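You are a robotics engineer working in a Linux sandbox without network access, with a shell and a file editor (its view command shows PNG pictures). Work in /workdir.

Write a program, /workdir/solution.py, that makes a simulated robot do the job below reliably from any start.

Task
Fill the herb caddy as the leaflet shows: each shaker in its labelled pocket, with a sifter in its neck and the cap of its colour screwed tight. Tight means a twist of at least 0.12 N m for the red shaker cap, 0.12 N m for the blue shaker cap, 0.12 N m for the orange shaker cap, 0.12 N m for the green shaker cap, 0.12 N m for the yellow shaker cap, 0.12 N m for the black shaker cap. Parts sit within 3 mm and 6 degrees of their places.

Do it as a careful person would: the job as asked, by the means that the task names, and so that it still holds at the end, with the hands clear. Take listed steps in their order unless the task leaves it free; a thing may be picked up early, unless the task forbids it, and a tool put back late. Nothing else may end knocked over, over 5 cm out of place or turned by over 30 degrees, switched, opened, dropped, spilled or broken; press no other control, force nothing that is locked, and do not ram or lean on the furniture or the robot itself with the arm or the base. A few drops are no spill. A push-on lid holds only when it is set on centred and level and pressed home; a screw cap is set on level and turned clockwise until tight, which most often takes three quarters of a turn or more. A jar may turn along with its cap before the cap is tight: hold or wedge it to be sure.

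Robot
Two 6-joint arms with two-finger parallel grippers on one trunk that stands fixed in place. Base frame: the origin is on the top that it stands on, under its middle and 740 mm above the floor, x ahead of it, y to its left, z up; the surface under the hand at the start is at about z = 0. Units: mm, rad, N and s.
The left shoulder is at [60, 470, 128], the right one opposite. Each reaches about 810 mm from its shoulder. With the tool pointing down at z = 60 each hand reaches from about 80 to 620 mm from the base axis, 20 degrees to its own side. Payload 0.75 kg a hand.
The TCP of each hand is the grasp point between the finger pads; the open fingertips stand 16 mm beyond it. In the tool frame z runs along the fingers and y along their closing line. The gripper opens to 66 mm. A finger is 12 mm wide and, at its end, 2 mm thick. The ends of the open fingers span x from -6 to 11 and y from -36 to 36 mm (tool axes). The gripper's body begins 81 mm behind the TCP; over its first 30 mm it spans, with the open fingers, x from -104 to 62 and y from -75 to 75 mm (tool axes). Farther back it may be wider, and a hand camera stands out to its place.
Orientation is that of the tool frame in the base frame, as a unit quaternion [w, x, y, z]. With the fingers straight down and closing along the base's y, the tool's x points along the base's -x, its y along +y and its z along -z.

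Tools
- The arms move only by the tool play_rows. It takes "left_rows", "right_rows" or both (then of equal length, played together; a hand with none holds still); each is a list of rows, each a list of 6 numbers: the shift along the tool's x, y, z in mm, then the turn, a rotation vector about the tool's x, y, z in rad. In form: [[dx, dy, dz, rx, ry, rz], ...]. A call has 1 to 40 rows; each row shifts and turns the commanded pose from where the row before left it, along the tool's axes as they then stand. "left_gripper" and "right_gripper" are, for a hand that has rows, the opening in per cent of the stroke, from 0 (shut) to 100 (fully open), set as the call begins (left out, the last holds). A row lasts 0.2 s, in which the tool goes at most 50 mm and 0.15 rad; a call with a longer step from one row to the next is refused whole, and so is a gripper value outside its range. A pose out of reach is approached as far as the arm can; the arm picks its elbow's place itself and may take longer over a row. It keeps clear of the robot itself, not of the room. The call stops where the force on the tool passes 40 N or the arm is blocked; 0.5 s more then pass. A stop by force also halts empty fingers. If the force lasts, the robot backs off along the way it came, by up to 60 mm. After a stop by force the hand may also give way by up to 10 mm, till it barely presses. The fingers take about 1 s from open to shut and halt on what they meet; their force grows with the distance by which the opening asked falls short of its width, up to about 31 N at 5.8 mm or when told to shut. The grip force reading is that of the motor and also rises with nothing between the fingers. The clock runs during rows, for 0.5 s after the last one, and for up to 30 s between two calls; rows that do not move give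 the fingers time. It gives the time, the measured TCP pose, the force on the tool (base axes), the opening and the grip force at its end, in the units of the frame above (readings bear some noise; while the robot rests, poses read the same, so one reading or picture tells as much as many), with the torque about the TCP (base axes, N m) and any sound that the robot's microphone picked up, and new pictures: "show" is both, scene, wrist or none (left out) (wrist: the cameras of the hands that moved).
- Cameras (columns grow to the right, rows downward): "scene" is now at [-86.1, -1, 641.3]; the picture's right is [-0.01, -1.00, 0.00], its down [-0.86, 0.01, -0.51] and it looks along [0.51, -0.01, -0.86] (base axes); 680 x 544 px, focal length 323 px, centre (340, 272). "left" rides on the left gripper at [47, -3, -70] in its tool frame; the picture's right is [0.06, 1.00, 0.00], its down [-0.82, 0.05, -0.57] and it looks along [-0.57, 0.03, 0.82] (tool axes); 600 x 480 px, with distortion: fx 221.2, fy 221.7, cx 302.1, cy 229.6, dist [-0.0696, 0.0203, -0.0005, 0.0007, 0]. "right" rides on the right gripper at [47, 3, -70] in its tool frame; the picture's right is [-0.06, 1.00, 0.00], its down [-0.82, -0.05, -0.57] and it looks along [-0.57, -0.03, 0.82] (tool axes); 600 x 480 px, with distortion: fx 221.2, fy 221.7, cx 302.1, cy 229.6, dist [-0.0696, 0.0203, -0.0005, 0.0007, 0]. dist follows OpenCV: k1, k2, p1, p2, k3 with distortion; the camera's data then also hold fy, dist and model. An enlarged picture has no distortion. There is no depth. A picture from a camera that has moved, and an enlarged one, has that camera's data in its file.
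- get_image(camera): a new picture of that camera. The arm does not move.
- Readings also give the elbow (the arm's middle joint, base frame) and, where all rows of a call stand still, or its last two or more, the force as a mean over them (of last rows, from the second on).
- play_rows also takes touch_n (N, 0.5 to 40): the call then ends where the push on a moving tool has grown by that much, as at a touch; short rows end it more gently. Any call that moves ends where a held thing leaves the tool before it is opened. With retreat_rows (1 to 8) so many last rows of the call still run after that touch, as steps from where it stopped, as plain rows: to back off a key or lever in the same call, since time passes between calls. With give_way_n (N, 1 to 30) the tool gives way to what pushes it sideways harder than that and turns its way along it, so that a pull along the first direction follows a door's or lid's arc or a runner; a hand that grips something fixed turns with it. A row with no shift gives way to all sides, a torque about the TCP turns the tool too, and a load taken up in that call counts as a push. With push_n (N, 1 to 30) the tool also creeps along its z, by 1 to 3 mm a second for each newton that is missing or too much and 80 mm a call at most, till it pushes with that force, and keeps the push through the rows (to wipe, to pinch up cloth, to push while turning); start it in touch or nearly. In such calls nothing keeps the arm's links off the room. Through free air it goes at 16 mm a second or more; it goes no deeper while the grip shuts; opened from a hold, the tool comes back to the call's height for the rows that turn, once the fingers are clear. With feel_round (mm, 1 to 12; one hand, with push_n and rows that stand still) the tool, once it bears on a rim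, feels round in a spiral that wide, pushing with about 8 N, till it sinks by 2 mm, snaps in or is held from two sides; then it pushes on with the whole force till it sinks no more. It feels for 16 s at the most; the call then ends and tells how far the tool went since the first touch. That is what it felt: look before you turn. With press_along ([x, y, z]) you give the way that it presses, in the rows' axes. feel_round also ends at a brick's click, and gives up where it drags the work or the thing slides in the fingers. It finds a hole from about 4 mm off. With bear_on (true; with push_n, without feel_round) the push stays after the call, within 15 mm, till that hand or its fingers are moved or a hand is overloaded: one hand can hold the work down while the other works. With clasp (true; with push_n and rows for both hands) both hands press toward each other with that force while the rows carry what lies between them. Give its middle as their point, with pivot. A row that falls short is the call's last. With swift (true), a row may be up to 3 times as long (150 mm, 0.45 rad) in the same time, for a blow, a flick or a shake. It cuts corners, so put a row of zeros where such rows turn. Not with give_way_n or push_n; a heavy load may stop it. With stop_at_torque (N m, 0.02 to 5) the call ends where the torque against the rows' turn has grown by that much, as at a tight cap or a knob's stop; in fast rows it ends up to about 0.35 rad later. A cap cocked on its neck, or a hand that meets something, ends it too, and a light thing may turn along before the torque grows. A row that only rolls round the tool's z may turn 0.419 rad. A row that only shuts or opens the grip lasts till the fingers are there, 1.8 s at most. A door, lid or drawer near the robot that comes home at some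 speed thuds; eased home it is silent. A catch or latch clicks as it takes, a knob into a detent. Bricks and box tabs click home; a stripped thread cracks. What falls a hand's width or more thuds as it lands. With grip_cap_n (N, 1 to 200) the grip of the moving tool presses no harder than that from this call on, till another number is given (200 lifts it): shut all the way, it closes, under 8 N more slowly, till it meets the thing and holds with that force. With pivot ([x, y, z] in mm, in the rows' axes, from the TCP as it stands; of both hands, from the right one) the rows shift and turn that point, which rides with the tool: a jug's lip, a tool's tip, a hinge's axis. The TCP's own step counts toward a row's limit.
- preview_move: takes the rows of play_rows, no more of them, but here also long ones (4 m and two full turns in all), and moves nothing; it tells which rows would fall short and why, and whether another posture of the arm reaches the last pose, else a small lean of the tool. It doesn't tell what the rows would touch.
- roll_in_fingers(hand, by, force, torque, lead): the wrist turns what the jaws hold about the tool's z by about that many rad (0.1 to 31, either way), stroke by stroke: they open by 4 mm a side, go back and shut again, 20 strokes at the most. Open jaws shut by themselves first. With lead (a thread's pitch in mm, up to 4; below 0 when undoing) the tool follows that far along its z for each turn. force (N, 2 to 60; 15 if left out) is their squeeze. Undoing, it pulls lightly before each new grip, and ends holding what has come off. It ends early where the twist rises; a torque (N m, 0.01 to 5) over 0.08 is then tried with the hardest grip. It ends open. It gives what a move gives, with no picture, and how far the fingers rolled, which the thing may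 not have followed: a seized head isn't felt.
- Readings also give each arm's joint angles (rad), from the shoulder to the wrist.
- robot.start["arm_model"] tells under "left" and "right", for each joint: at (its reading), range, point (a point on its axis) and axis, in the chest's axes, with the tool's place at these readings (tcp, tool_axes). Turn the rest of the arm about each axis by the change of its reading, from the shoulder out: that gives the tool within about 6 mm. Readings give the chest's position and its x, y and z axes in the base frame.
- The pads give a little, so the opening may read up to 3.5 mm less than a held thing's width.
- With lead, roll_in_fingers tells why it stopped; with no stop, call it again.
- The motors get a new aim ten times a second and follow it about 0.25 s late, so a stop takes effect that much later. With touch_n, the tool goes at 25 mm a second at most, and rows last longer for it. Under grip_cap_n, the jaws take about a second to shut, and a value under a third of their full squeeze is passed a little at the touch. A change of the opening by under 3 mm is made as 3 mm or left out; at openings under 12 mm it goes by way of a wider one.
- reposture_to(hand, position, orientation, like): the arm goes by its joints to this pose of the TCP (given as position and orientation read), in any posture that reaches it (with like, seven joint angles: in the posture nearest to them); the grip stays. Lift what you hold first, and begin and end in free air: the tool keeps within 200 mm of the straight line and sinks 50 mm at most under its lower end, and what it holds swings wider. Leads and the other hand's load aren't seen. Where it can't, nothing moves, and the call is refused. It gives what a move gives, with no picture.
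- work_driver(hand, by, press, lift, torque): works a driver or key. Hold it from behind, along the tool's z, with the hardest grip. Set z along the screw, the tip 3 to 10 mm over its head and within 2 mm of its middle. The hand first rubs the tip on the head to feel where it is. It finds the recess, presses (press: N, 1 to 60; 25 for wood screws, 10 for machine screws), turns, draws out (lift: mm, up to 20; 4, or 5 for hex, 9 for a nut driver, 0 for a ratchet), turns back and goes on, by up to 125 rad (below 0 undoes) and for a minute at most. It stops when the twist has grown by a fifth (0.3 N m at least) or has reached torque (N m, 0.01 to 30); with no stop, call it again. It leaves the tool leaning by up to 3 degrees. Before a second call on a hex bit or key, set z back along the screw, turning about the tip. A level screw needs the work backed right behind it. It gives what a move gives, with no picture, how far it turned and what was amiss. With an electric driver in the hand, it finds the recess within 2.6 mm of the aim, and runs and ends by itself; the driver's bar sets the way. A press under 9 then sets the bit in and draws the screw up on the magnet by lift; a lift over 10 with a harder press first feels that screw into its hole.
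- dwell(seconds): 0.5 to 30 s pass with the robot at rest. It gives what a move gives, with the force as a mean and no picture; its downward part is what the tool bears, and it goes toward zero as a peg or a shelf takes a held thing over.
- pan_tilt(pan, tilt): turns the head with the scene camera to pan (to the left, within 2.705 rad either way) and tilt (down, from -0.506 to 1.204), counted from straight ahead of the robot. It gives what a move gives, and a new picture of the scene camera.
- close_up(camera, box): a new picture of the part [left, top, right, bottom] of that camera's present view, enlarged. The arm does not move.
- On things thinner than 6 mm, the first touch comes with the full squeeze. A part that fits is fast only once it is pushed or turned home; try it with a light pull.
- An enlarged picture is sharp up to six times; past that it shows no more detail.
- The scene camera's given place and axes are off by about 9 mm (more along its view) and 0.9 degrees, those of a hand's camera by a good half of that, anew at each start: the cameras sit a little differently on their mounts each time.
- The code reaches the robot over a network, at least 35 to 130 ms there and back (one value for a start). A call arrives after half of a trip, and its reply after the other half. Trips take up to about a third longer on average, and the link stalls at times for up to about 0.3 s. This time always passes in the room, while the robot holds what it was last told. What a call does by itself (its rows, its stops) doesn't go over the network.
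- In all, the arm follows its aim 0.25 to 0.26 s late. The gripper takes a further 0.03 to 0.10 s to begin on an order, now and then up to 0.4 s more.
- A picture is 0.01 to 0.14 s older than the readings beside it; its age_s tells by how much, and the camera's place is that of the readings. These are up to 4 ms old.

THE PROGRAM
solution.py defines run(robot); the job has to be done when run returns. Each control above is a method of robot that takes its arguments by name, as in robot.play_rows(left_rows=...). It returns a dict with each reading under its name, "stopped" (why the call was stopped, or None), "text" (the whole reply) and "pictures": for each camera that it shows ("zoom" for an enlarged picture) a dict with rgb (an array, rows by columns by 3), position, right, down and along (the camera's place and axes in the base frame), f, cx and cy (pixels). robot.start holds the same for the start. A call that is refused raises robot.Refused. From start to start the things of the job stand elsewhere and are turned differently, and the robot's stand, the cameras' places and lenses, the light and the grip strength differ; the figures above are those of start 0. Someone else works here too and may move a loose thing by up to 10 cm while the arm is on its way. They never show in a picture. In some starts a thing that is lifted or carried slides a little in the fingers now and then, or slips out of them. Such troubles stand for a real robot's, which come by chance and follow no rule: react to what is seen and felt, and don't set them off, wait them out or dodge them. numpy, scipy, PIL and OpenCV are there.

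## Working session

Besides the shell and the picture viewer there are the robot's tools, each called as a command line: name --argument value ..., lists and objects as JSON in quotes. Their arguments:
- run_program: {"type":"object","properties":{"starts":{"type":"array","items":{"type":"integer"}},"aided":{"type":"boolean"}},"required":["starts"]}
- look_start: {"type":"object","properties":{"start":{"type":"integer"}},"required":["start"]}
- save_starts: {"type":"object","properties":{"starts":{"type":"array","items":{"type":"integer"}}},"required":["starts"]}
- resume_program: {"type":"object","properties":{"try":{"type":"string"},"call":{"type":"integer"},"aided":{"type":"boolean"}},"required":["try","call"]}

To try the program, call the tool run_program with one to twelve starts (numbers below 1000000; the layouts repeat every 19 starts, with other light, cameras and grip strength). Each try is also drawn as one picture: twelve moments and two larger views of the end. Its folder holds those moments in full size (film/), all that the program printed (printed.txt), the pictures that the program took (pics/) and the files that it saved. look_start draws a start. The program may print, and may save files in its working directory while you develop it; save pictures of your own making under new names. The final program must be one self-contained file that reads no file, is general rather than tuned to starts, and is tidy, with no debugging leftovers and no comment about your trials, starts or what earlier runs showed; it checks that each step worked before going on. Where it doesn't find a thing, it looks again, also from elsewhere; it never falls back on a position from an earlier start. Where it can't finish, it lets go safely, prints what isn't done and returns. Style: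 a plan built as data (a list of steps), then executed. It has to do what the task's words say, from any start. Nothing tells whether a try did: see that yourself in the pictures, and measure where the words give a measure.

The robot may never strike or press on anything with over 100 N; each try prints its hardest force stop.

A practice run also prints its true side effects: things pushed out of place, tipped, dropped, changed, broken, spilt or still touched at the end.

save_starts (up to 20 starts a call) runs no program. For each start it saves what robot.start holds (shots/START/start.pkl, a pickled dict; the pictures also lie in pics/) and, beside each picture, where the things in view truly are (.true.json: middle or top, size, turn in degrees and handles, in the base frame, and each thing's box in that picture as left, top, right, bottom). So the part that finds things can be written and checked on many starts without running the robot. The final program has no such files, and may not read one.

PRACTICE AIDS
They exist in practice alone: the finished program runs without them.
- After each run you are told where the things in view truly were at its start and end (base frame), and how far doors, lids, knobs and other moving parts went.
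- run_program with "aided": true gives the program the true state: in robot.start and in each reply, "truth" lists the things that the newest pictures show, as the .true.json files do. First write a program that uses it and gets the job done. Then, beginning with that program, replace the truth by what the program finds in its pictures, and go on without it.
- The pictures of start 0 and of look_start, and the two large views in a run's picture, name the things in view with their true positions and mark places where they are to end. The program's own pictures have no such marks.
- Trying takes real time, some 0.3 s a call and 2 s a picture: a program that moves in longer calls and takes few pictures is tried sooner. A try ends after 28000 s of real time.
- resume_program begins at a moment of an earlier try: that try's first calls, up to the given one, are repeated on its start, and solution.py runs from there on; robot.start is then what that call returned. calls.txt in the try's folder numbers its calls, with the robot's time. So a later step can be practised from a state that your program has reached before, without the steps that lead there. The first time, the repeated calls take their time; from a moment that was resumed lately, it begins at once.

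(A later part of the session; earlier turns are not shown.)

```bash
cd /workdir; wc -l src/*.py; cat src/p1_geometry.py
```

```text
  147 src/p1_geometry.py
  576 src/p2_vision.py
  351 src/p3_arm.py
  321 src/p4_bench.py
  247 src/p5_work.py
  335 src/p6_job.py
 1977 total
"""Fills the herb caddy as its leaflet shows: shakers, then sifters, then caps.

Lengths are in mm and angles in rad.  A pose is a 4 x 4 matrix.  The world frame is the
base frame as the scene camera sees it; both arms are calibrated to it on the caddy's labels.
"""
import copy
from collections import deque, namedtuple

import cv2
import numpy as np
from scipy.optimize import least_squares
from scipy.spatial.transform import Rotation

# ------------------------------------------------------------------ the things

# The leaflet's view from above: each pocket's middle in the caddy's frame.
POCKETS = {"green": (-76, 48), "red": (0, 48), "orange": (76, 48),
           "yellow": (-76, -34), "black": (0, -34), "blue": (76, -34)}
CADDY_HALF, CADDY_TOP, POCKET_FLOOR = np.array([120.0, 85.0]), 34.0, 12.0
LABEL_HALF, LABEL_SHIFT = np.array([28.0, 8.0]), np.array([0.0, -37.6])
SHAKER_HALF, SHAKER_TOP, SHAKER_CORNER, BAND = 21.15, 74.0, 7.2, (26.4, 52.4)
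HERB_HALF, HERB_CORNER, HERB_FOOT, HERB_TOP = 18.6, 7.5, 4.5, 55.4
SIFTER_RADIUS, SIFTER_TOP, SIFTER_BEVEL = 17.8, 14.0, 1.1
HOLE_RADIUS, HOLE_RING, PLATE, PLUG_RADIUS, PLUG_BORE, PLUG_TOP = 2.0, 8.43, 2.0, 14.0, 12.4, 6.0
CAP_RADIUS, CAP_BORE, CAP_TOP, CAP_BEVEL, THREAD_PITCH = 21.9, 19.5, 22.4, 1.5, 4.0
# How high a sifter's foot stands in its shaker; a cap meets the thread at the same height.
NECK = 68.0


class Trouble(Exception):
    """A step cannot be finished."""


# ------------------------------------------------------------------ geometry

UP = np.array([0.0, 0.0, 1.0])
DOWN = np.diag([-1.0, 1.0, -1.0])


def turn(vector):
    return Rotation.from_rotvec(vector).as_matrix()


def turn_of(rotation):
    return Rotation.from_matrix(rotation).as_rotvec()


def pose(rotation=None, place=(0, 0, 0)):
    T = np.eye(4)
    if rotation is not None:
        T[:3, :3] = rotation
    T[:3, 3] = place
    return T


def inverse(T):
    return pose(T[:3, :3].T, -T[:3, :3].T @ T[:3, 3])


def carried(T, points):
    return np.asarray(points, float) @ T[:3, :3].T + T[:3, 3]


def nudge(step):
    """The pose given by a shift and a rotation vector."""
    return pose(turn(step[3:]), step[:3])


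def nudge_of(T):
    return np.r_[T[:3, 3], turn_of(T[:3, :3])]


def shifted(T, by):
    return pose(None, by) @ T


def raised(T, z):
    """The same pose, at this height at least."""
    return shifted(T, max(z - T[2, 3], 0) * UP)


def way_between(T, target):
    """The shift and the turn, in world axes, that lead from one pose to another."""
    return np.r_[target[:3, 3] - T[:3, 3], turn_of(target[:3, :3] @ T[:3, :3].T)]


def standing(place, yaw=0.0):
    """The pose of an upright thing whose foot is at this place."""
    return pose(turn(yaw * UP), place)


def pointing_down(place, yaw):
    """A vertical tool pose; its camera looks along the heading yaw."""
    return pose(turn(yaw * UP) @ DOWN, place)


def yaw_of(T):
    """The heading of a thing, or of a tool that points down."""
    return float(np.arctan2(-T[0, 1], T[1, 1]))


def tilt_of(T):
    return float(np.arccos(np.clip(abs(T[2, 2]), 0, 1)))


def slant_of(T):
    """How far a thing is from upright; pi when it is upside down."""
    return float(np.arccos(np.clip(T[2, 2], -1, 1)))


def about(point, rotation):
    """The motion that turns things round a point."""
    return pose(rotation, point - rotation @ point)


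def wrapped(angle, period=2 * np.pi):
    return (angle + period / 2) % period - period / 2


def heading(angle):
    """Level unit vectors for one angle or for many."""
    angle = np.asarray(angle, float)
    return np.stack([np.cos(angle), np.sin(angle), 0 * angle], -1)


def bearing(vector):
    return float(np.arctan2(vector[1], vector[0]))


def apart(a, b):
    """The level distance between places."""
    return np.linalg.norm(np.asarray(a)[..., :2] - np.asarray(b)[..., :2], axis=-1)


def at_height(flat, z):
    flat = np.asarray(flat, float)[..., :2]
    return np.concatenate([flat, np.full(flat.shape[:-1] + (1,), z)], -1)


def grid(xs, ys):
    return np.stack(np.meshgrid(xs, ys, indexing="ij"), -1).astype(float)


def ramp(value, low, high):
    return np.clip((value - low) / (high - low), 0, 1)
```

```bash
cd /workdir; cat src/p3_arm.py
```

```text
# ------------------------------------------------------------------ the arms

JOINTS = [0, 1, 3, 4, 5, 6]
DEAD_BAND = np.array([2.5, 12.5, 6.0, 3.0, 3.0, 2.5]) / 1000
USUAL_LAG = np.array([0.0, 2.0, -7.0, 0.0, 0.0, 0.0]) / 1000
LAG_PER_MM = np.array([0.0, -0.046, 0.0, 0.0, 0.0, 0.0]) / 1000
SCATTER = np.array([1.5, 3.0, 4.0, 2.0, 3.0, 2.5]) / 1000
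STRAIGHT_ELBOW, WRIST_TO_TCP, FULL_REACH, FULL_ROLL = 0.3, 200.0, 590.0, 2.8
STROKE, TIP = 66.0, 16.0
STILL = [0.0] * 6
SIGHT = np.array([-0.25, 0.0, 0.97])
# What an arm's readings may be off by: joint offsets, sag of shoulder and elbow with reach,
# a shift of the arm's foot, and a nudge of the camera on its mount.
ERROR_SIZES = np.array([0.03] * 6 + [0.015] * 2 + [12, 12, 6] + [4] * 3 + [0.008] * 3)


def fingers(opening):
    """Convex pieces that cover both fingers as the hand's camera sees them, in the tool's frame."""
    pieces = ([(8.5, 0, 16), (8.5, 2.5, 16), (-2, 0, 16), (9, 23, -18), (-42, 14, -52)],
              [(9, 23, -18), (9, 110, -22), (-42, 14, -52), (-29, 13, -67), (9, 110, -67)])
    return [(np.array(piece) + [0, opening / 2, 0]) * [1, side, 1] for piece in pieces for side in (-1, 1)]


def hand(opening):
    """Points on the outside of the fingers and of the gripper's body, in the tool's frame."""
    profile = ((-3, 9, 2.5, 16), (-7, 9, 7, 8), (-12, 9, 12, 0), (-25, 9, 23, -18), (-30, 9, 45, -24))
    half = [(x, opening / 2 + y, z) for back, front, y, z in profile for x in (back, front)]
    half += [(62, 15, -60), (25, 75, -81), (-25, 75, -81), (-70, 30, -81), (-104, 25, -81), (-104, 0, -81)]
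    half += [(x, 25, z) for x in (-60, 60) for z in (-125, -170)]
    return np.vstack([np.array(half) * [1, side, 1] for side in (-1, 1)])


def read_pose(reply, side):
    w, x, y, z = reply[side + "_orientation"]
    return pose(Rotation.from_quat([x, y, z, w]).as_matrix(), reply[side + "_position"])


class Chain:
    """An arm's kinematics, both as the motors read them and as they truly are."""

    def __init__(self, start, side):
        model = {key: np.array(value) for key, value in start["arm_model"][side].items()}
        chest = pose(np.array(start["chest axes"], float).T, start["chest position"])
        self.zero, self.limits = model["at"][JOINTS], model["range"][JOINTS]
        self.limits[2, 0] = STRAIGHT_ELBOW
        self.points = carried(chest, model["point"][JOINTS])
        self.axes = model["axis"][JOINTS] @ chest[:3, :3].T
        self.axes /= np.linalg.norm(self.axes, axis=1, keepdims=True)
        self.home = chest @ pose(turn(turn_of(model["tool_axes"].T)), model["tcp"])
        self.shoulder = self.points[1]
        self.clockwise = np.sign(self.axes[5] @ self.home[:3, 2])
        self.mount = inverse(read_pose(start, side)) @ camera_pose(start["pictures"][side])
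        self.errors = np.zeros(len(ERROR_SIZES))

    def forward(self, joints):
        """The tool's pose as it would be read, and its Jacobian."""
        T, points, axes = np.eye(4), [], []
        for rotation, point, axis in zip(turn(self.axes * (joints - self.zero)[:, None]), self.points, self.axes):
            points.append(carried(T, point))
            axes.append(T[:3, :3] @ axis)
            T = T @ pose(rotation, point - rotation @ point)
        T = T @ self.home
        return T, np.hstack([np.cross(axes, T[:3, 3] - points), axes]).T

    def backward(self, target, joints):
        """The joints, nearest to the given ones, at which this pose would be read."""
        for _ in range(40):
            T, jacobian = self.forward(joints)
            step = np.linalg.lstsq(jacobian, way_between(T, target), rcond=None)[0]
            joints = np.clip(joints + step * min(1, 0.3 / (np.abs(step).max() + 1e-12)), *self.limits.T)
            if np.abs(step).max() < 1e-5:
                break
        return joints

    def offsets(self, place):
        reach = apart(place, self.shoulder) / 450 - 1
        return self.errors[:6] + reach * np.r_[0, self.errors[6:8], 0, 0, 0]

    def true_pose(self, joints):
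        place = self.forward(joints + self.errors[:6])[0][:3, 3] + self.errors[8:11]
        return shifted(self.forward(joints + self.offsets(place))[0], self.errors[8:11])

    def joints_for(self, target, near):
        offsets = self.offsets(target[:3, 3])
        return self.backward(shifted(target, -self.errors[8:11]), near + offsets) - offsets

    def camera(self):
        """The hand camera's pose in the tool's frame."""
        return self.mount @ nudge(self.errors[11:])

    def fit_errors(self, sightings, caddy):
        """Fits the errors to sightings of the caddy: (joints, its pose for the camera, firmness).

        Returns the worst miss that is left, in standard deviations.
        """
        slack = np.diag([0.25] * 3 + [0.0012] * 3) ** 2
        weights = [np.linalg.cholesky(np.linalg.inv(np.linalg.inv(firmness) + slack)).T for *_, firmness in sightings]

        def misses(scaled):
            self.errors = scaled * ERROR_SIZES
            view = self.camera()
            return np.concatenate([scaled] + [weight @ nudge_of(inverse(caddy) @ self.true_pose(joints) @ view @ seen)
                                              for weight, (joints, seen, _) in zip(weights, sightings)])

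        best = least_squares(misses, self.errors / ERROR_SIZES, ftol=1e-4)
        return float(np.abs(misses(best.x)).max())

    def looking_at(self, point, distance, roll, lean=(0, 0)):
        """A tool pose within reach from which the camera sees this point clear of the fingers."""
        azimuth = bearing(np.asarray(point) - self.shoulder)
        for outward in np.arange(lean[0], 0.9, 0.01):
            rotation = turn(azimuth * UP) @ turn([lean[1], -outward, 0]) @ turn(roll * UP) @ DOWN
            target = pose(rotation, point - rotation @ (self.mount[:3, 3] + distance * SIGHT))
            if self.stretch(target) <= FULL_REACH - 15:
                return target
        raise Trouble("that place cannot be looked at")

    def radius(self, places):
        return apart(places, self.shoulder + self.errors[8:11])

    def stretch(self, target):
        """How far the wrist is from the shoulder when the tool has this pose."""
        wrist = target[:3, 3] - WRIST_TO_TCP * target[:3, 2]
        return float(np.linalg.norm(wrist - self.shoulder - self.errors[8:11]))

    def within_reach(self, target, point=(0, 0, 0)):
        """The pose itself, or leant outward about a point of the tool as little as it takes to reach it."""
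        axis = np.cross(heading(bearing(target[:3, 3] - self.shoulder)), UP)
        for lean in np.arange(0, 0.7, 0.005):
            leant = about(carried(target, point), turn(lean * axis)) @ target
            if self.stretch(leant) <= FULL_REACH:
                return leant
        raise Trouble("that place is out of reach")

    def polar(self, T):
        """A pose as azimuth, radius, height, two tilts and roll: good numbers to interpolate."""
        azimuth = bearing(T[:3, 3] - self.shoulder)
        local = turn(-azimuth * UP) @ T[:3, :3]
        axis = np.cross(-UP, local[:, 2])
        tilt = axis * tilt_of(T) / max(np.linalg.norm(axis), 1e-9)
        return np.array([azimuth, apart(T[:3, 3], self.shoulder), T[2, 3], *tilt[:2], yaw_of(turn(-tilt) @ local)])

    def from_polar(self, numbers):
        azimuth, radius, z, *tilt, roll = numbers
        return pose(turn(azimuth * UP) @ turn([*tilt, 0]) @ turn(roll * UP) @ DOWN,
                    at_height(self.shoulder + radius * heading(azimuth), z))

    def roll_for(self, place, yaw):
        return wrapped(yaw - bearing(np.asarray(place) - self.shoulder))


class Arm:
    """Moves one hand to true poses, making up for the dead band of each joint."""

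    def __init__(self, robot, side):
        self.robot, self.side = robot, side
        self.mirror = np.array([1, 1 if side == "left" else -1, 1])
        self.chain = Chain(robot.start, side)
        self.take(robot.start)
        self.aim = self.joints.copy()
        self.lag = USUAL_LAG.copy()
        self.lost = True
        self.held = None
        self.gains = np.ones(3)
        self.lens = View(robot.start["pictures"][side], np.eye(4), self.gains)

    def take(self, reply):
        """Keeps a reply's readings."""
        self.joints = np.array(reply[self.side + "_joint angles"])[JOINTS]
        self.opening = reply[self.side + "_opening"]
        self.twist = -float(self.tool[:3, 2] @ reply[self.side + "_moment"])
        self.reply = reply
        return reply

    @property
    def tool(self):
        return self.chain.true_pose(self.joints)

    @property
    def wrist(self):
        """How far the wrist is rolled clockwise."""
        return self.chain.clockwise * self.joints[5]

    @property
    def load(self):
        """Points that span the held thing, in the tool's frame."""
        return carried(self.held.pose, body_of(self.held.kind))

    def look(self, points=None):
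        """A picture of the hand's camera with the fingers masked; given points, a close-up of them."""
        if points is None:
            picture = self.robot.get_image(camera=self.side)["pictures"][self.side]
            gains = balance_of(picture["rgb"])
            self.gains = self.gains if gains is None else gains
        else:
            self.lens.camera = self.tool @ self.chain.camera()
            picture = self.robot.close_up(camera=self.side, box=self.lens.box_round(points))["pictures"]["zoom"]
        self.joints = self.chain.backward(camera_pose(picture) @ inverse(self.chain.mount), self.joints)
        view = View(picture, self.tool @ self.chain.camera(), self.gains)
        return view.without(carried(self.tool, piece) for piece in fingers(self.opening))

    def rows(self, rows, opening=None, **options):
        options[self.side + "_rows"] = [[float(value) for value in row] for row in rows]
        if opening is not None:
            options[self.side + "_gripper"] = float(np.clip(100 * opening / STROKE, 0, 100))
        return self.take(self.robot.play_rows(**options))

    def grip(self, opening):
        self.rows([STILL], opening)

    def relax(self):
        """Stops pressing on whatever the tool touches."""
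        if self.lost:
            self.regain_aim()
        else:
            self.command([self.aim_for(self.joints)])

    def aim_for(self, joints):
        """The commanded joints under which the arm rests at these."""
        return joints + self.lag + LAG_PER_MM * self.chain.radius(self.chain.forward(joints)[0][:3, 3])

    def roll(self, angle, step, pitch=0.0, **options):
        """Rolls the tool clockwise, by at most `step` a row, following a thread of this pitch."""
        count, ahead = max(int(np.ceil(abs(angle) / step)), 1), pitch * angle / (2 * np.pi)
        aim = self.aim + np.r_[np.zeros(5), self.chain.clockwise * angle]
        self.aim = self.chain.backward(self.chain.forward(aim)[0] @ pose(None, ahead * UP), aim)
        if self.rows([[0, 0, ahead / count, 0, 0, angle / count]] * count + [STILL], **options)["stopped"]:
            self.let_feel(self.reply)

    def let_feel(self, reply):
        """Takes the reply of a call in which the robot chose its own aim."""
        self.take(reply)
        self.aim, self.lost = self.aim_for(self.joints), True
        return reply

    def regain_aim(self):
        """Sets the commanded pose anew, since it drifts over many rows and the robot changes it at a stop."""
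        aim = self.aim_for(self.joints)
        T = self.chain.forward(aim)[0]
        x, y, z, w = Rotation.from_matrix(T[:3, :3]).as_quat()
        self.take(self.robot.reposture_to(hand=self.side, position=T[:3, 3].tolist(), orientation=[w, x, y, z],
                                          like=np.insert(aim, 2, 0).tolist()))
        self.aim, self.lost = aim, False

    def command(self, aims, opening=None):
        """Leads the commanded joints through these aims; False if the robot stopped on the way."""
        rows = []
        for aim in aims:
            count = 1
            while True:
                poses = [self.chain.forward(joints)[0] for joints in np.linspace(self.aim, aim, count + 1)]
                steps = np.array([nudge_of(inverse(a) @ b) for a, b in zip(poses, poses[1:])])
                if (np.linalg.norm(steps.reshape(-1, 2, 3), axis=2) < [49, 0.148]).all():
                    break
                count += 1
            rows.extend(steps)
            self.aim = aim
        rows.append(STILL)
        for first in range(0, len(rows), 40):
            if self.rows(rows[first:first + 40], opening)["stopped"]:
                break
        if self.reply["stopped"] or np.abs(self.aim - self.joints).max() > 0.25:
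            self.let_feel(self.reply)
            return False
        return True

    def follow(self, path, opening=None, free=True):
        """Goes through joint values, each joint led by its lag and, while it moves, by its dead band."""
        if self.lost:
            self.regain_aim()
        aims, last, way = [], self.joints, np.zeros(6)
        for joints in path:
            moves = np.abs(joints - last) > 0.0008
            way = np.where(moves, np.sign(joints - last), way)
            last = np.where(moves, joints, last)
            aims.append(self.aim_for(last) + way * DEAD_BAND)
        done = self.command(aims, opening)
        if done and free:
            self.lag += np.clip(0.25 * (last - self.joints), -0.005, 0.005)
            self.lag = np.clip(self.lag, USUAL_LAG - 0.014, USUAL_LAG + 0.014)
        return done

    def path_through(self, targets, speed):
        """Joint values, one a row, for an eased move round the shoulder through these poses."""
        chain = self.chain
        keys = np.array([chain.polar(T) for T in [self.tool, *targets]])
        change = np.abs(np.diff(keys, axis=0))
        length = np.maximum(np.linalg.norm(change[:, :3] * [keys[:, 1].max(), 1, 1], axis=1) / speed,
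                            (change[:, 0] + np.linalg.norm(change[:, 3:], axis=1)) / 0.14)
        path, joints = [], self.joints
        for first, last, rows in zip(keys, keys[1:], length):
            count = int(np.ceil(1.3 * rows + 1e-6))
            shares = np.arange(1, count + 1) / count
            for share in shares - 0.045 * np.sin(2 * np.pi * shares):
                joints = chain.joints_for(chain.within_reach(chain.from_polar(first + share * (last - first))), joints)
                path.append(joints)
        return path

    def move(self, *targets, speed=45.0, opening=None, free=True):
        """Goes through these poses, at `speed` mm a row at most."""
        if not self.follow(self.path_through(targets, speed), opening, free) and free:
            raise Trouble(f"the {self.side} arm was stopped: {self.reply['stopped']}")

    def travel(self, target, height, opening=None):
        """Goes to a pose by way of a safe height."""
        here = self.tool
        over = [raised(T, height) for T in (here, target) if T[2, 3] < height - 3]
        near = apart(here[:3, 3], target[:3, 3]) < 12 and abs(wrapped(yaw_of(here) - yaw_of(target))) < 0.3
        if not near:
            self.regain_aim()
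        self.move(*([] if near else over), target, opening=opening)

    def hinged(self, joints, rise):
        """These joints, with the shoulder alone turned so that the tool rises by some mm."""
        return joints + np.eye(6)[1] * rise / self.chain.forward(joints)[1][2, 1]

    def over(self, target, rise):
        """The pose from which a dip of this depth leads to the target."""
        return self.chain.true_pose(self.hinged(self.chain.joints_for(target, self.joints), rise))

    def dip(self, depth):
        """Lowers the tool by the shoulder alone: with the other joints at rest it keeps its line best."""
        self.follow([self.hinged(self.joints, -depth * share) for share in (0.5, 1)], free=False)

    def settle(self, target, point=(0, 0, 0), level=0.8, upright=1.5, tries=8, free=True):
        """Small moves of few joints, till a point of the tool is at its place in the target pose."""
        weights = 1 / np.array([level, level, upright, 0.02, 0.02, 0.025])
        target = self.chain.within_reach(target, point)
        for left in range(tries, -1, -1):
            tool = self.tool
            miss = weights * way_between(tool @ pose(None, point), target @ pose(None, point))
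            if max(np.hypot(*miss[:2]), np.hypot(*miss[3:5]), *np.abs(miss[[2, 5]])) < 1 + 0.1 * (tries - left):
                return True
            if left:
                jacobian = self.chain.forward(self.joints)[1]
                jacobian[:3] += np.cross(jacobian[3:].T, tool[:3, :3] @ np.asarray(point, float)).T
                self.follow([self.joints + surest_step(jacobian * weights[:, None], miss)], free=free)
        return False


def surest_step(jacobian, miss):
    """The joint step that mends a miss best, given that each joint that moves stops a little off."""
    best, least = None, np.inf
    for count in range(1, 64):
        used = np.array([count >> i & 1 for i in range(6)], bool)
        step = np.zeros(6)
        step[used] = np.linalg.lstsq(jacobian[:, used], miss, rcond=None)[0]
        cost = np.sum((jacobian @ step - miss) ** 2) + np.sum((jacobian * used * SCATTER) ** 2)
        if cost < least:
            best, least = step, cost
    return best
```

```bash
cd /workdir; cat src/p4_bench.py
```

```text
# ------------------------------------------------------------------ what stands where

Thing = namedtuple("Thing", "kind colour pose")
Post = namedtuple("Post", "place radius top")

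ZONES = [((60, -250), (560, 250)), ((60, 90), (560, 530)), ((60, -530), (560, -90))]
PARKING, SAFE_HEIGHT, MARGIN, TRAY_RIM = np.array([300.0, 400.0, 220.0]), 132.0, 12.0, 16.0
# The views that calibrate an arm: distance, roll, lean outward and sideways.
CALIBRATION_VIEWS = [(190, 0, (0, 0)), (230, -0.9, (0, 0.25)), (200, -1.8, (0, 0)), (240, -2.6, (0.2, -0.2)),
                     (180, -0.3, (-0.2, -0.25)), (240, 0.8, (0.35, 0)), (190, 1.6, (0, 0.15)), (230, 2.6, (0, 0))]
# Where the left hand looks for what the head does not find; the right one does so on its own side.
LOOKOUTS = [(200, 90), (400, 90), (450, 280), (250, 280), (400, 460)]
# How far a pose may be from what is expected: a shift and a turn.
UNCALIBRATED = (30, 30, 15, 0.1, 0.1, 0.2)
FROM_AFAR = (8, 8, 2.5, 0.006, 0.006, 0.2)
STANDING = (8, 8, 2.5, 0.004, 0.004, 0.2)
LYING = (8, 8, 3.0, 0.05, 0.05, 0.2)
NEAR_BY = (3, 3, 0.7, 0.002, 0.002, 0.02)
IN_POCKET = (0.8, 0.8, 0.4, 0.004, 0.004, 0.04)
IN_HAND = (3, 3, 3, 0.02, 0.02, 0.1)
FALLEN = (8, 8, 8, 0.25, 0.25, 0.25)
FALLEN_AFAR = (4, 4, 4, 0.1, 0.1, 0.1)


def bodies_of(things):
    return [carried(thing.pose, body_of(thing.kind)) for thing in things]


def place_of(thing):
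    return middle_of(thing.kind, thing.pose)


def doubt_of(thing):
    """How far a loose thing may be from where it was last seen."""
    if slant_of(thing.pose) > LEANING:
        return FALLEN
    return STANDING if slant_of(thing.pose) < 0.04 else LYING


def pitch_of(seat):
    """How far a held thing's top is turned from the wrist towards the hand's camera."""
    return float(np.arctan2(seat[0, 2], -seat[2, 2]))


def askew(held):
    return abs(pitch_of(held.pose)) > 0.15


def fingers_on(arm, kind):
    """Whether the shut fingers stand as far apart as such a thing is wide."""
    return abs(arm.opening + 1.5 - KINDS[kind].width) < 4


def on_table(T):
    return standing(at_height(T[:3, 3], 0), yaw_of(T))


class Bench:
    """The arms, and what is known of the things on the table."""

    def __init__(self, robot):
        self.robot = robot
        self.arms = [Arm(robot, side) for side in ("right", "left")]
        self.levelling = None
        self.overview = None
        self.caddy = None
        self.loose = []
        self.seated = {}
        self.mistaken = []
        self.bumps = []
        self.calibration_views = deque(CALIBRATION_VIEWS)

    def nearer_arm(self, place):
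        return min(self.arms, key=lambda arm: arm.chain.radius(place))

    # -- looking from the head

    def park(self, arm):
        place = PARKING * arm.mirror
        if np.linalg.norm(arm.tool[:3, 3] - place) > 25:
            arm.travel(pointing_down(place, bearing(place - arm.chain.shoulder)), 180)

    def use(self, arm):
        """Gets the other arm out of this one's way."""
        for other in self.arms:
            if other is not arm:
                self.park(other)
        return arm

    def scene(self, zone=None):
        """A picture of the scene camera, or a close-up of a zone of the table."""
        if zone is None:
            picture = self.robot.get_image(camera="scene")["pictures"]["scene"]
        else:
            box = self.overview.box_round(at_height(grid(*zip(*zone)), 20))
            picture = self.robot.close_up(camera="scene", box=box)["pictures"]["zoom"]
        gains = balance_of(picture["rgb"])
        levelling = np.eye(4) if self.levelling is None else self.levelling
        return View(picture, levelling @ camera_pose(picture), np.ones(3) if gains is None else gains)

    def survey(self):
        """Finds the caddy and all loose things anew, with both arms out of the way."""
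        for arm in sorted(self.arms, key=lambda arm: abs(arm.tool[1, 3])):
            self.park(arm)
        self.overview = self.scene()
        views = [self.scene(ZONES[0])]
        if not self.seated:
            self.sight_caddy(views[0])
        views += [self.scene(zone) for zone in ZONES[1:]]
        self.loose = []
        self.gather([(view, *zone, 2.0) for view, zone in zip(views, ZONES)], FROM_AFAR, FALLEN_AFAR, self.mistaken)

    def missing(self):
        """The parts that are neither known on the table, nor in a hand, nor in their places."""
        known = [thing[:2] for thing in self.loose + self.things_in_caddy() + [arm.held for arm in self.arms if arm.held]]
        parts = [(kind, colour) for kind in ("shaker", "cap") for colour in POCKETS if (kind, colour) not in known]
        return parts + [("sifter", None)] * (sum(kind == "sifter" for kind, _ in known) < len(POCKETS))

    def gather(self, sights, upright, fallen, mistaken=()):
        """Notes the missing parts that some views show, each given with two corners and a floor.

        The plainly upright ones come first; any others are then sought in what is left of the views.
        """
        def fits(finder, part, doubt, hidden):
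            return [fit for view, low, high, floor in sights
                    for fit in finder(view.without(body for body in bodies_of(hidden) if floor < 50 or body[:, 2].max() > floor + 15),
                                      *part, low, high, doubt, floor)]

        def note(part, fits):
            for fit in sorted(fits, key=backing, reverse=True):
                thing = Thing(*part, fit.pose)
                taken = self.loose + [other for other in self.things_in_caddy() if other.kind == thing.kind]
                taken += [other for other in mistaken if other[:2] == part]
                if (part in self.missing() and all(apart(place_of(thing), post.place) > post.radius for post in self.own_posts())
                        and all(np.linalg.norm(place_of(thing) - place_of(other)) > 22 for other in taken)):
                    self.loose.append(thing)

        standing_fits = {part: fits(find, part, upright, self.things_in_caddy()) for part in self.missing()}
        for part, found in standing_fits.items():
            note(part, [fit for fit in found if fit.seen > 0.7])
        for part in self.missing():
            note(part, standing_fits[part] + fits(find_fallen, part, fallen, self.things_in_caddy() + self.loose))

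    def forget(self, thing):
        self.loose = [other for other in self.loose if other is not thing]

    def sight_caddy(self, view):
        """Finds the empty caddy; the first time, its level top sets the scene camera straight."""
        first = self.levelling is None
        fits = find(view, "caddy", None, *ZONES[0], (30, 30, 12, 0.02, 0.02, 0.2) if first else STANDING, 0.0)
        if not fits:
            raise Trouble("the caddy is not to be seen")
        seen = fits[0].pose
        if first:
            eye = view.camera[:3, 3]
            rotation = turn(yaw_of(seen) * UP) @ seen[:3, :3].T
            levelling = pose(rotation, eye - rotation @ eye)
            self.levelling = shifted(levelling, -(levelling @ seen)[2, 3] * UP)
            seen = self.levelling @ seen
            for each in (view, self.overview):
                each.camera = self.levelling @ each.camera
        self.caddy = on_table(seen)

    # -- looking from the hand

    def calibrate(self, side):
        """Learns the errors of an arm's readings from the caddy's labels, seen from several sides."""
        arm = self.use(next(arm for arm in self.arms if arm.side == side))
        chain, sightings, missed = arm.chain, [], 0
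        for view in list(self.calibration_views):
            arm.travel(chain.looking_at(self.caddy[:3, 3] + CADDY_TOP * UP, *view), SAFE_HEIGHT)
            view, errors = arm.look(), chain.errors
            fit = find_near(view, "caddy", None, self.caddy, 50, UNCALIBRATED)
            sighting = fit and (arm.joints, inverse(view.camera) @ fit.pose, fit.firmness)
            if fit and chain.fit_errors([*sightings, sighting], self.caddy) < 6:
                sightings.append(sighting)
            else:
                chain.errors, missed = errors, missed + 1
            if missed > 2:
                chain.errors = np.zeros_like(errors)
                self.calibration_views.rotate(-2)
                raise Trouble(f"the {arm.side} hand does not see the caddy where it was")

    def search(self):
        """Looks into the caddy and over the table with the hands' cameras for what the head does not find."""
        lookouts = [(self.nearer_arm(self.caddy[:3, 3]), self.caddy[:3, 3], (POCKET_FLOOR, CADDY_TOP, POCKET_FLOOR + NECK))]
        lookouts += [(arm, at_height(place, 0) * arm.mirror, (2.0,)) for arm in self.arms for place in LOOKOUTS]
        for roll in (0, 2):
            for arm, place, floors in lookouts:
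                if self.missing():
                    self.use(arm).travel(arm.chain.looking_at(place, 300, roll), 180)
                    view = self.towards(arm, arm.look(place + 140 * heading(np.arange(8) * np.pi / 4)), place, [])
                    self.gather([(view, place[:2] - 130, place[:2] + 130, floor) for floor in floors], LYING, FALLEN)

    def towards(self, arm, view, place, things=None):
        """The view, masked where a held thing, or a thing nearer than this place, is in the way."""
        eye = view.camera[:3, 3]
        if things is None:
            things = [thing for thing in self.loose + self.things_in_caddy()
                      if 25 < apart(place_of(thing), place) and apart(place_of(thing), eye) < apart(place, eye)]
        held = [arm.held._replace(pose=arm.tool @ arm.held.pose)] if arm.held else []
        return view.without(bodies_of(things + held))

    def examine(self, arm, thing):
        """A thing as the hand's camera finds it near its known place, however it lies, and the view of it."""
        kind, colour, T = thing
        place = place_of(thing)
        view = self.towards(arm, arm.look(place + 55 * heading(np.arange(8) * np.pi / 4)), place)
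        stood, floor = slant_of(T) < 0.04, bottom_of(kind, T)
        fit = find_tipped(view, kind, colour, T if stood else standing(at_height(place, floor)), 20, STANDING)
        stands = fit and slant_of(fit.pose) < 0.04 and fit.seen >= CLEARLY_SEEN[kind]
        if not (stood and {"shaker": fit, "sifter": stands, "cap": False}[kind]):
            others = find_fallen(view, kind, colour, place[:2] - 30, place[:2] + 30, FALLEN, floor)
            others = [other for other in others if not stands or slant_of(other.pose) > 1]
            if others and (fit is None or backing(others[0]) > 1.1 * backing(fit)):
                fit = others[0]
        if fit is None:
            self.mistaken.append(thing)
            raise Trouble(f"the {kind} is not where it was")
        return thing._replace(pose=fit.pose), view

    def sight(self, arm, thing, within, doubt):
        """A thing as a close-up of the hand's camera shows it within some mm of its known pose, or None."""
        view = arm.look(carried(thing.pose, (1 + within / 20) * body_of(thing.kind) * [1, 1, 0.8]))
        fit = find_tipped(self.towards(arm, view, place_of(thing)), *thing, within, doubt)
        return fit and thing._replace(pose=fit.pose)

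    def fit_caddy(self, arm, view, guess, doubt):
        """The caddy's pose as the hand sees it between the things in it, or None."""
        view = self.towards(arm, view, guess[:3, 3], self.loose + self.things_in_caddy(guess))
        fit = fit_outline(view, "caddy", None, guess, doubt, (6, 4, 3, 2, 1.2, 0.8))
        return fit.pose if fit.seen >= LEAST_SEEN["caddy"] and fit.count >= 30 else None

    def check_caddy(self, arm):
        """Corrects the caddy's pose to what this hand sees; if it has gone, seeks it from higher up."""
        seen = self.fit_caddy(arm, arm.look(), on_table(self.caddy), NEAR_BY)
        if seen is None:
            self.seek_caddy(arm)
            raise Trouble("the caddy was not where it had been")
        self.caddy = seen

    def seek_caddy(self, arm):
        place = self.caddy[:3, 3]
        for roll in (0, 1.5, -1.5):
            arm.travel(arm.chain.looking_at(place, 310, roll), 180)
            view = arm.look()
            for rough in spot_caddy(view, None, place[:2] - 120, place[:2] + 120, 0.0):
                seen = self.fit_caddy(arm, view, rough, STANDING)
                if seen is not None:
                    self.caddy = seen
                    return

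    def check_held(self, arm):
        """Measures how the held thing sits in the fingers; False if it is felt there but not made out."""
        kind, colour, seat = arm.held
        if not fingers_on(arm, kind):
            raise Trouble(f"the {kind} has left the fingers")
        view = arm.look(carried(arm.tool @ seat, 1.25 * body_of(kind)))
        for doubt in (IN_HAND, FALLEN)[askew(arm.held):]:
            fit = find_tipped(view, kind, colour, arm.tool @ seat, 8, doubt)
            if fit is not None:
                arm.held = Thing(kind, colour, inverse(arm.tool) @ fit.pose)
                return True
        return False

    # -- room

    def things_in_caddy(self, caddy=None):
        caddy = self.caddy if caddy is None else caddy
        return [Thing(kind, colour, caddy @ seat) for (kind, colour), seat in self.seated.items()]

    def pocket(self, colour):
        return self.caddy @ standing((*POCKETS[colour], POCKET_FLOOR))

    def caddy_gap(self, points):
        """How far points are from the caddy, seen from above; below zero within it."""
        beyond = np.abs(carried(inverse(self.caddy), points)[..., :2]) - CADDY_HALF
        return np.linalg.norm(np.maximum(beyond, 0), axis=-1) + np.minimum(beyond.max(-1), 0)

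    def own_posts(self):
        """Upright cylinders round the robot's mast and the feet of its arms."""
        feet = [Post(arm.chain.shoulder, *size) for arm in self.arms for size in ((80, 180), (112, 22))]
        return [Post((0, 0), 35, 700), Post((0, 0), 62, 20), *feet]

    def posts(self):
        """Upright cylinders round all that stands on the table."""
        posts = self.own_posts() + self.bumps
        things = self.loose + self.things_in_caddy()
        for thing, body in zip(things, bodies_of(things)):
            posts.append(Post(place_of(thing), apart(body, place_of(thing)).max(), body[:, 2].max()))
        return posts

    def clearance(self, points, but):
        """The least gap between these points and all things except the ones at one place."""
        gaps = [np.maximum(self.caddy_gap(points), points[:, 2] - CADDY_TOP)]
        gaps += [np.maximum(apart(points, post.place) - post.radius, points[:, 2] - post.top)
                 for post in self.posts() if but is None or apart(post.place, but) > 15]
        return float(np.min(gaps))

    def headroom(self, arm, places):
        """How high the TCP has to be at each place for the hand and its load to pass over all there."""
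        rings = [(np.hypot(*arm.load[:, :2].T).max(), arm.load[:, 2].max())]
        rings += [(np.hypot(x, y), z) for x, y, z in hand(arm.opening) if y >= 0]
        anywhere = max([TRAY_RIM] + [KINDS[kind].top + 4 for kind, _ in self.missing()])
        tops = [(self.caddy_gap(places), CADDY_TOP), (np.zeros(len(places)), anywhere)]
        tops += [(apart(places, post.place) - post.radius, post.top) for post in self.posts()]
        return MARGIN + np.max([np.where(gap < radius + MARGIN, top + depth, 0)
                                for gap, top in tops for radius, depth in rings], 0)

    def bare(self, points):
        """Whether the last survey showed bare table at each of these points."""
        return self.overview.share("table", points) > 0.4

    def open_table(self, points):
        """How far each point is from the nearest spot that is not bare table, such as a tray's rim."""
        corner, cell = np.array([-120, -600]), 4
        spots = at_height(grid(np.arange(corner[0], 600, cell), np.arange(corner[1], 600, cell)), 0)
        bare = cv2.medianBlur((self.bare(spots) & self.bare(spots + TRAY_RIM * UP)).astype(np.uint8), 3)
        gaps = cell * cv2.distanceTransform(np.pad(bare, 1), cv2.DIST_L2, 5)[1:-1, 1:-1]
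        i, j = np.moveaxis(np.clip(np.round((points[..., :2] - corner) / cell), 0, np.array(bare.shape) - 1), -1, 0)
        return gaps[i.astype(int), j.astype(int)]
```

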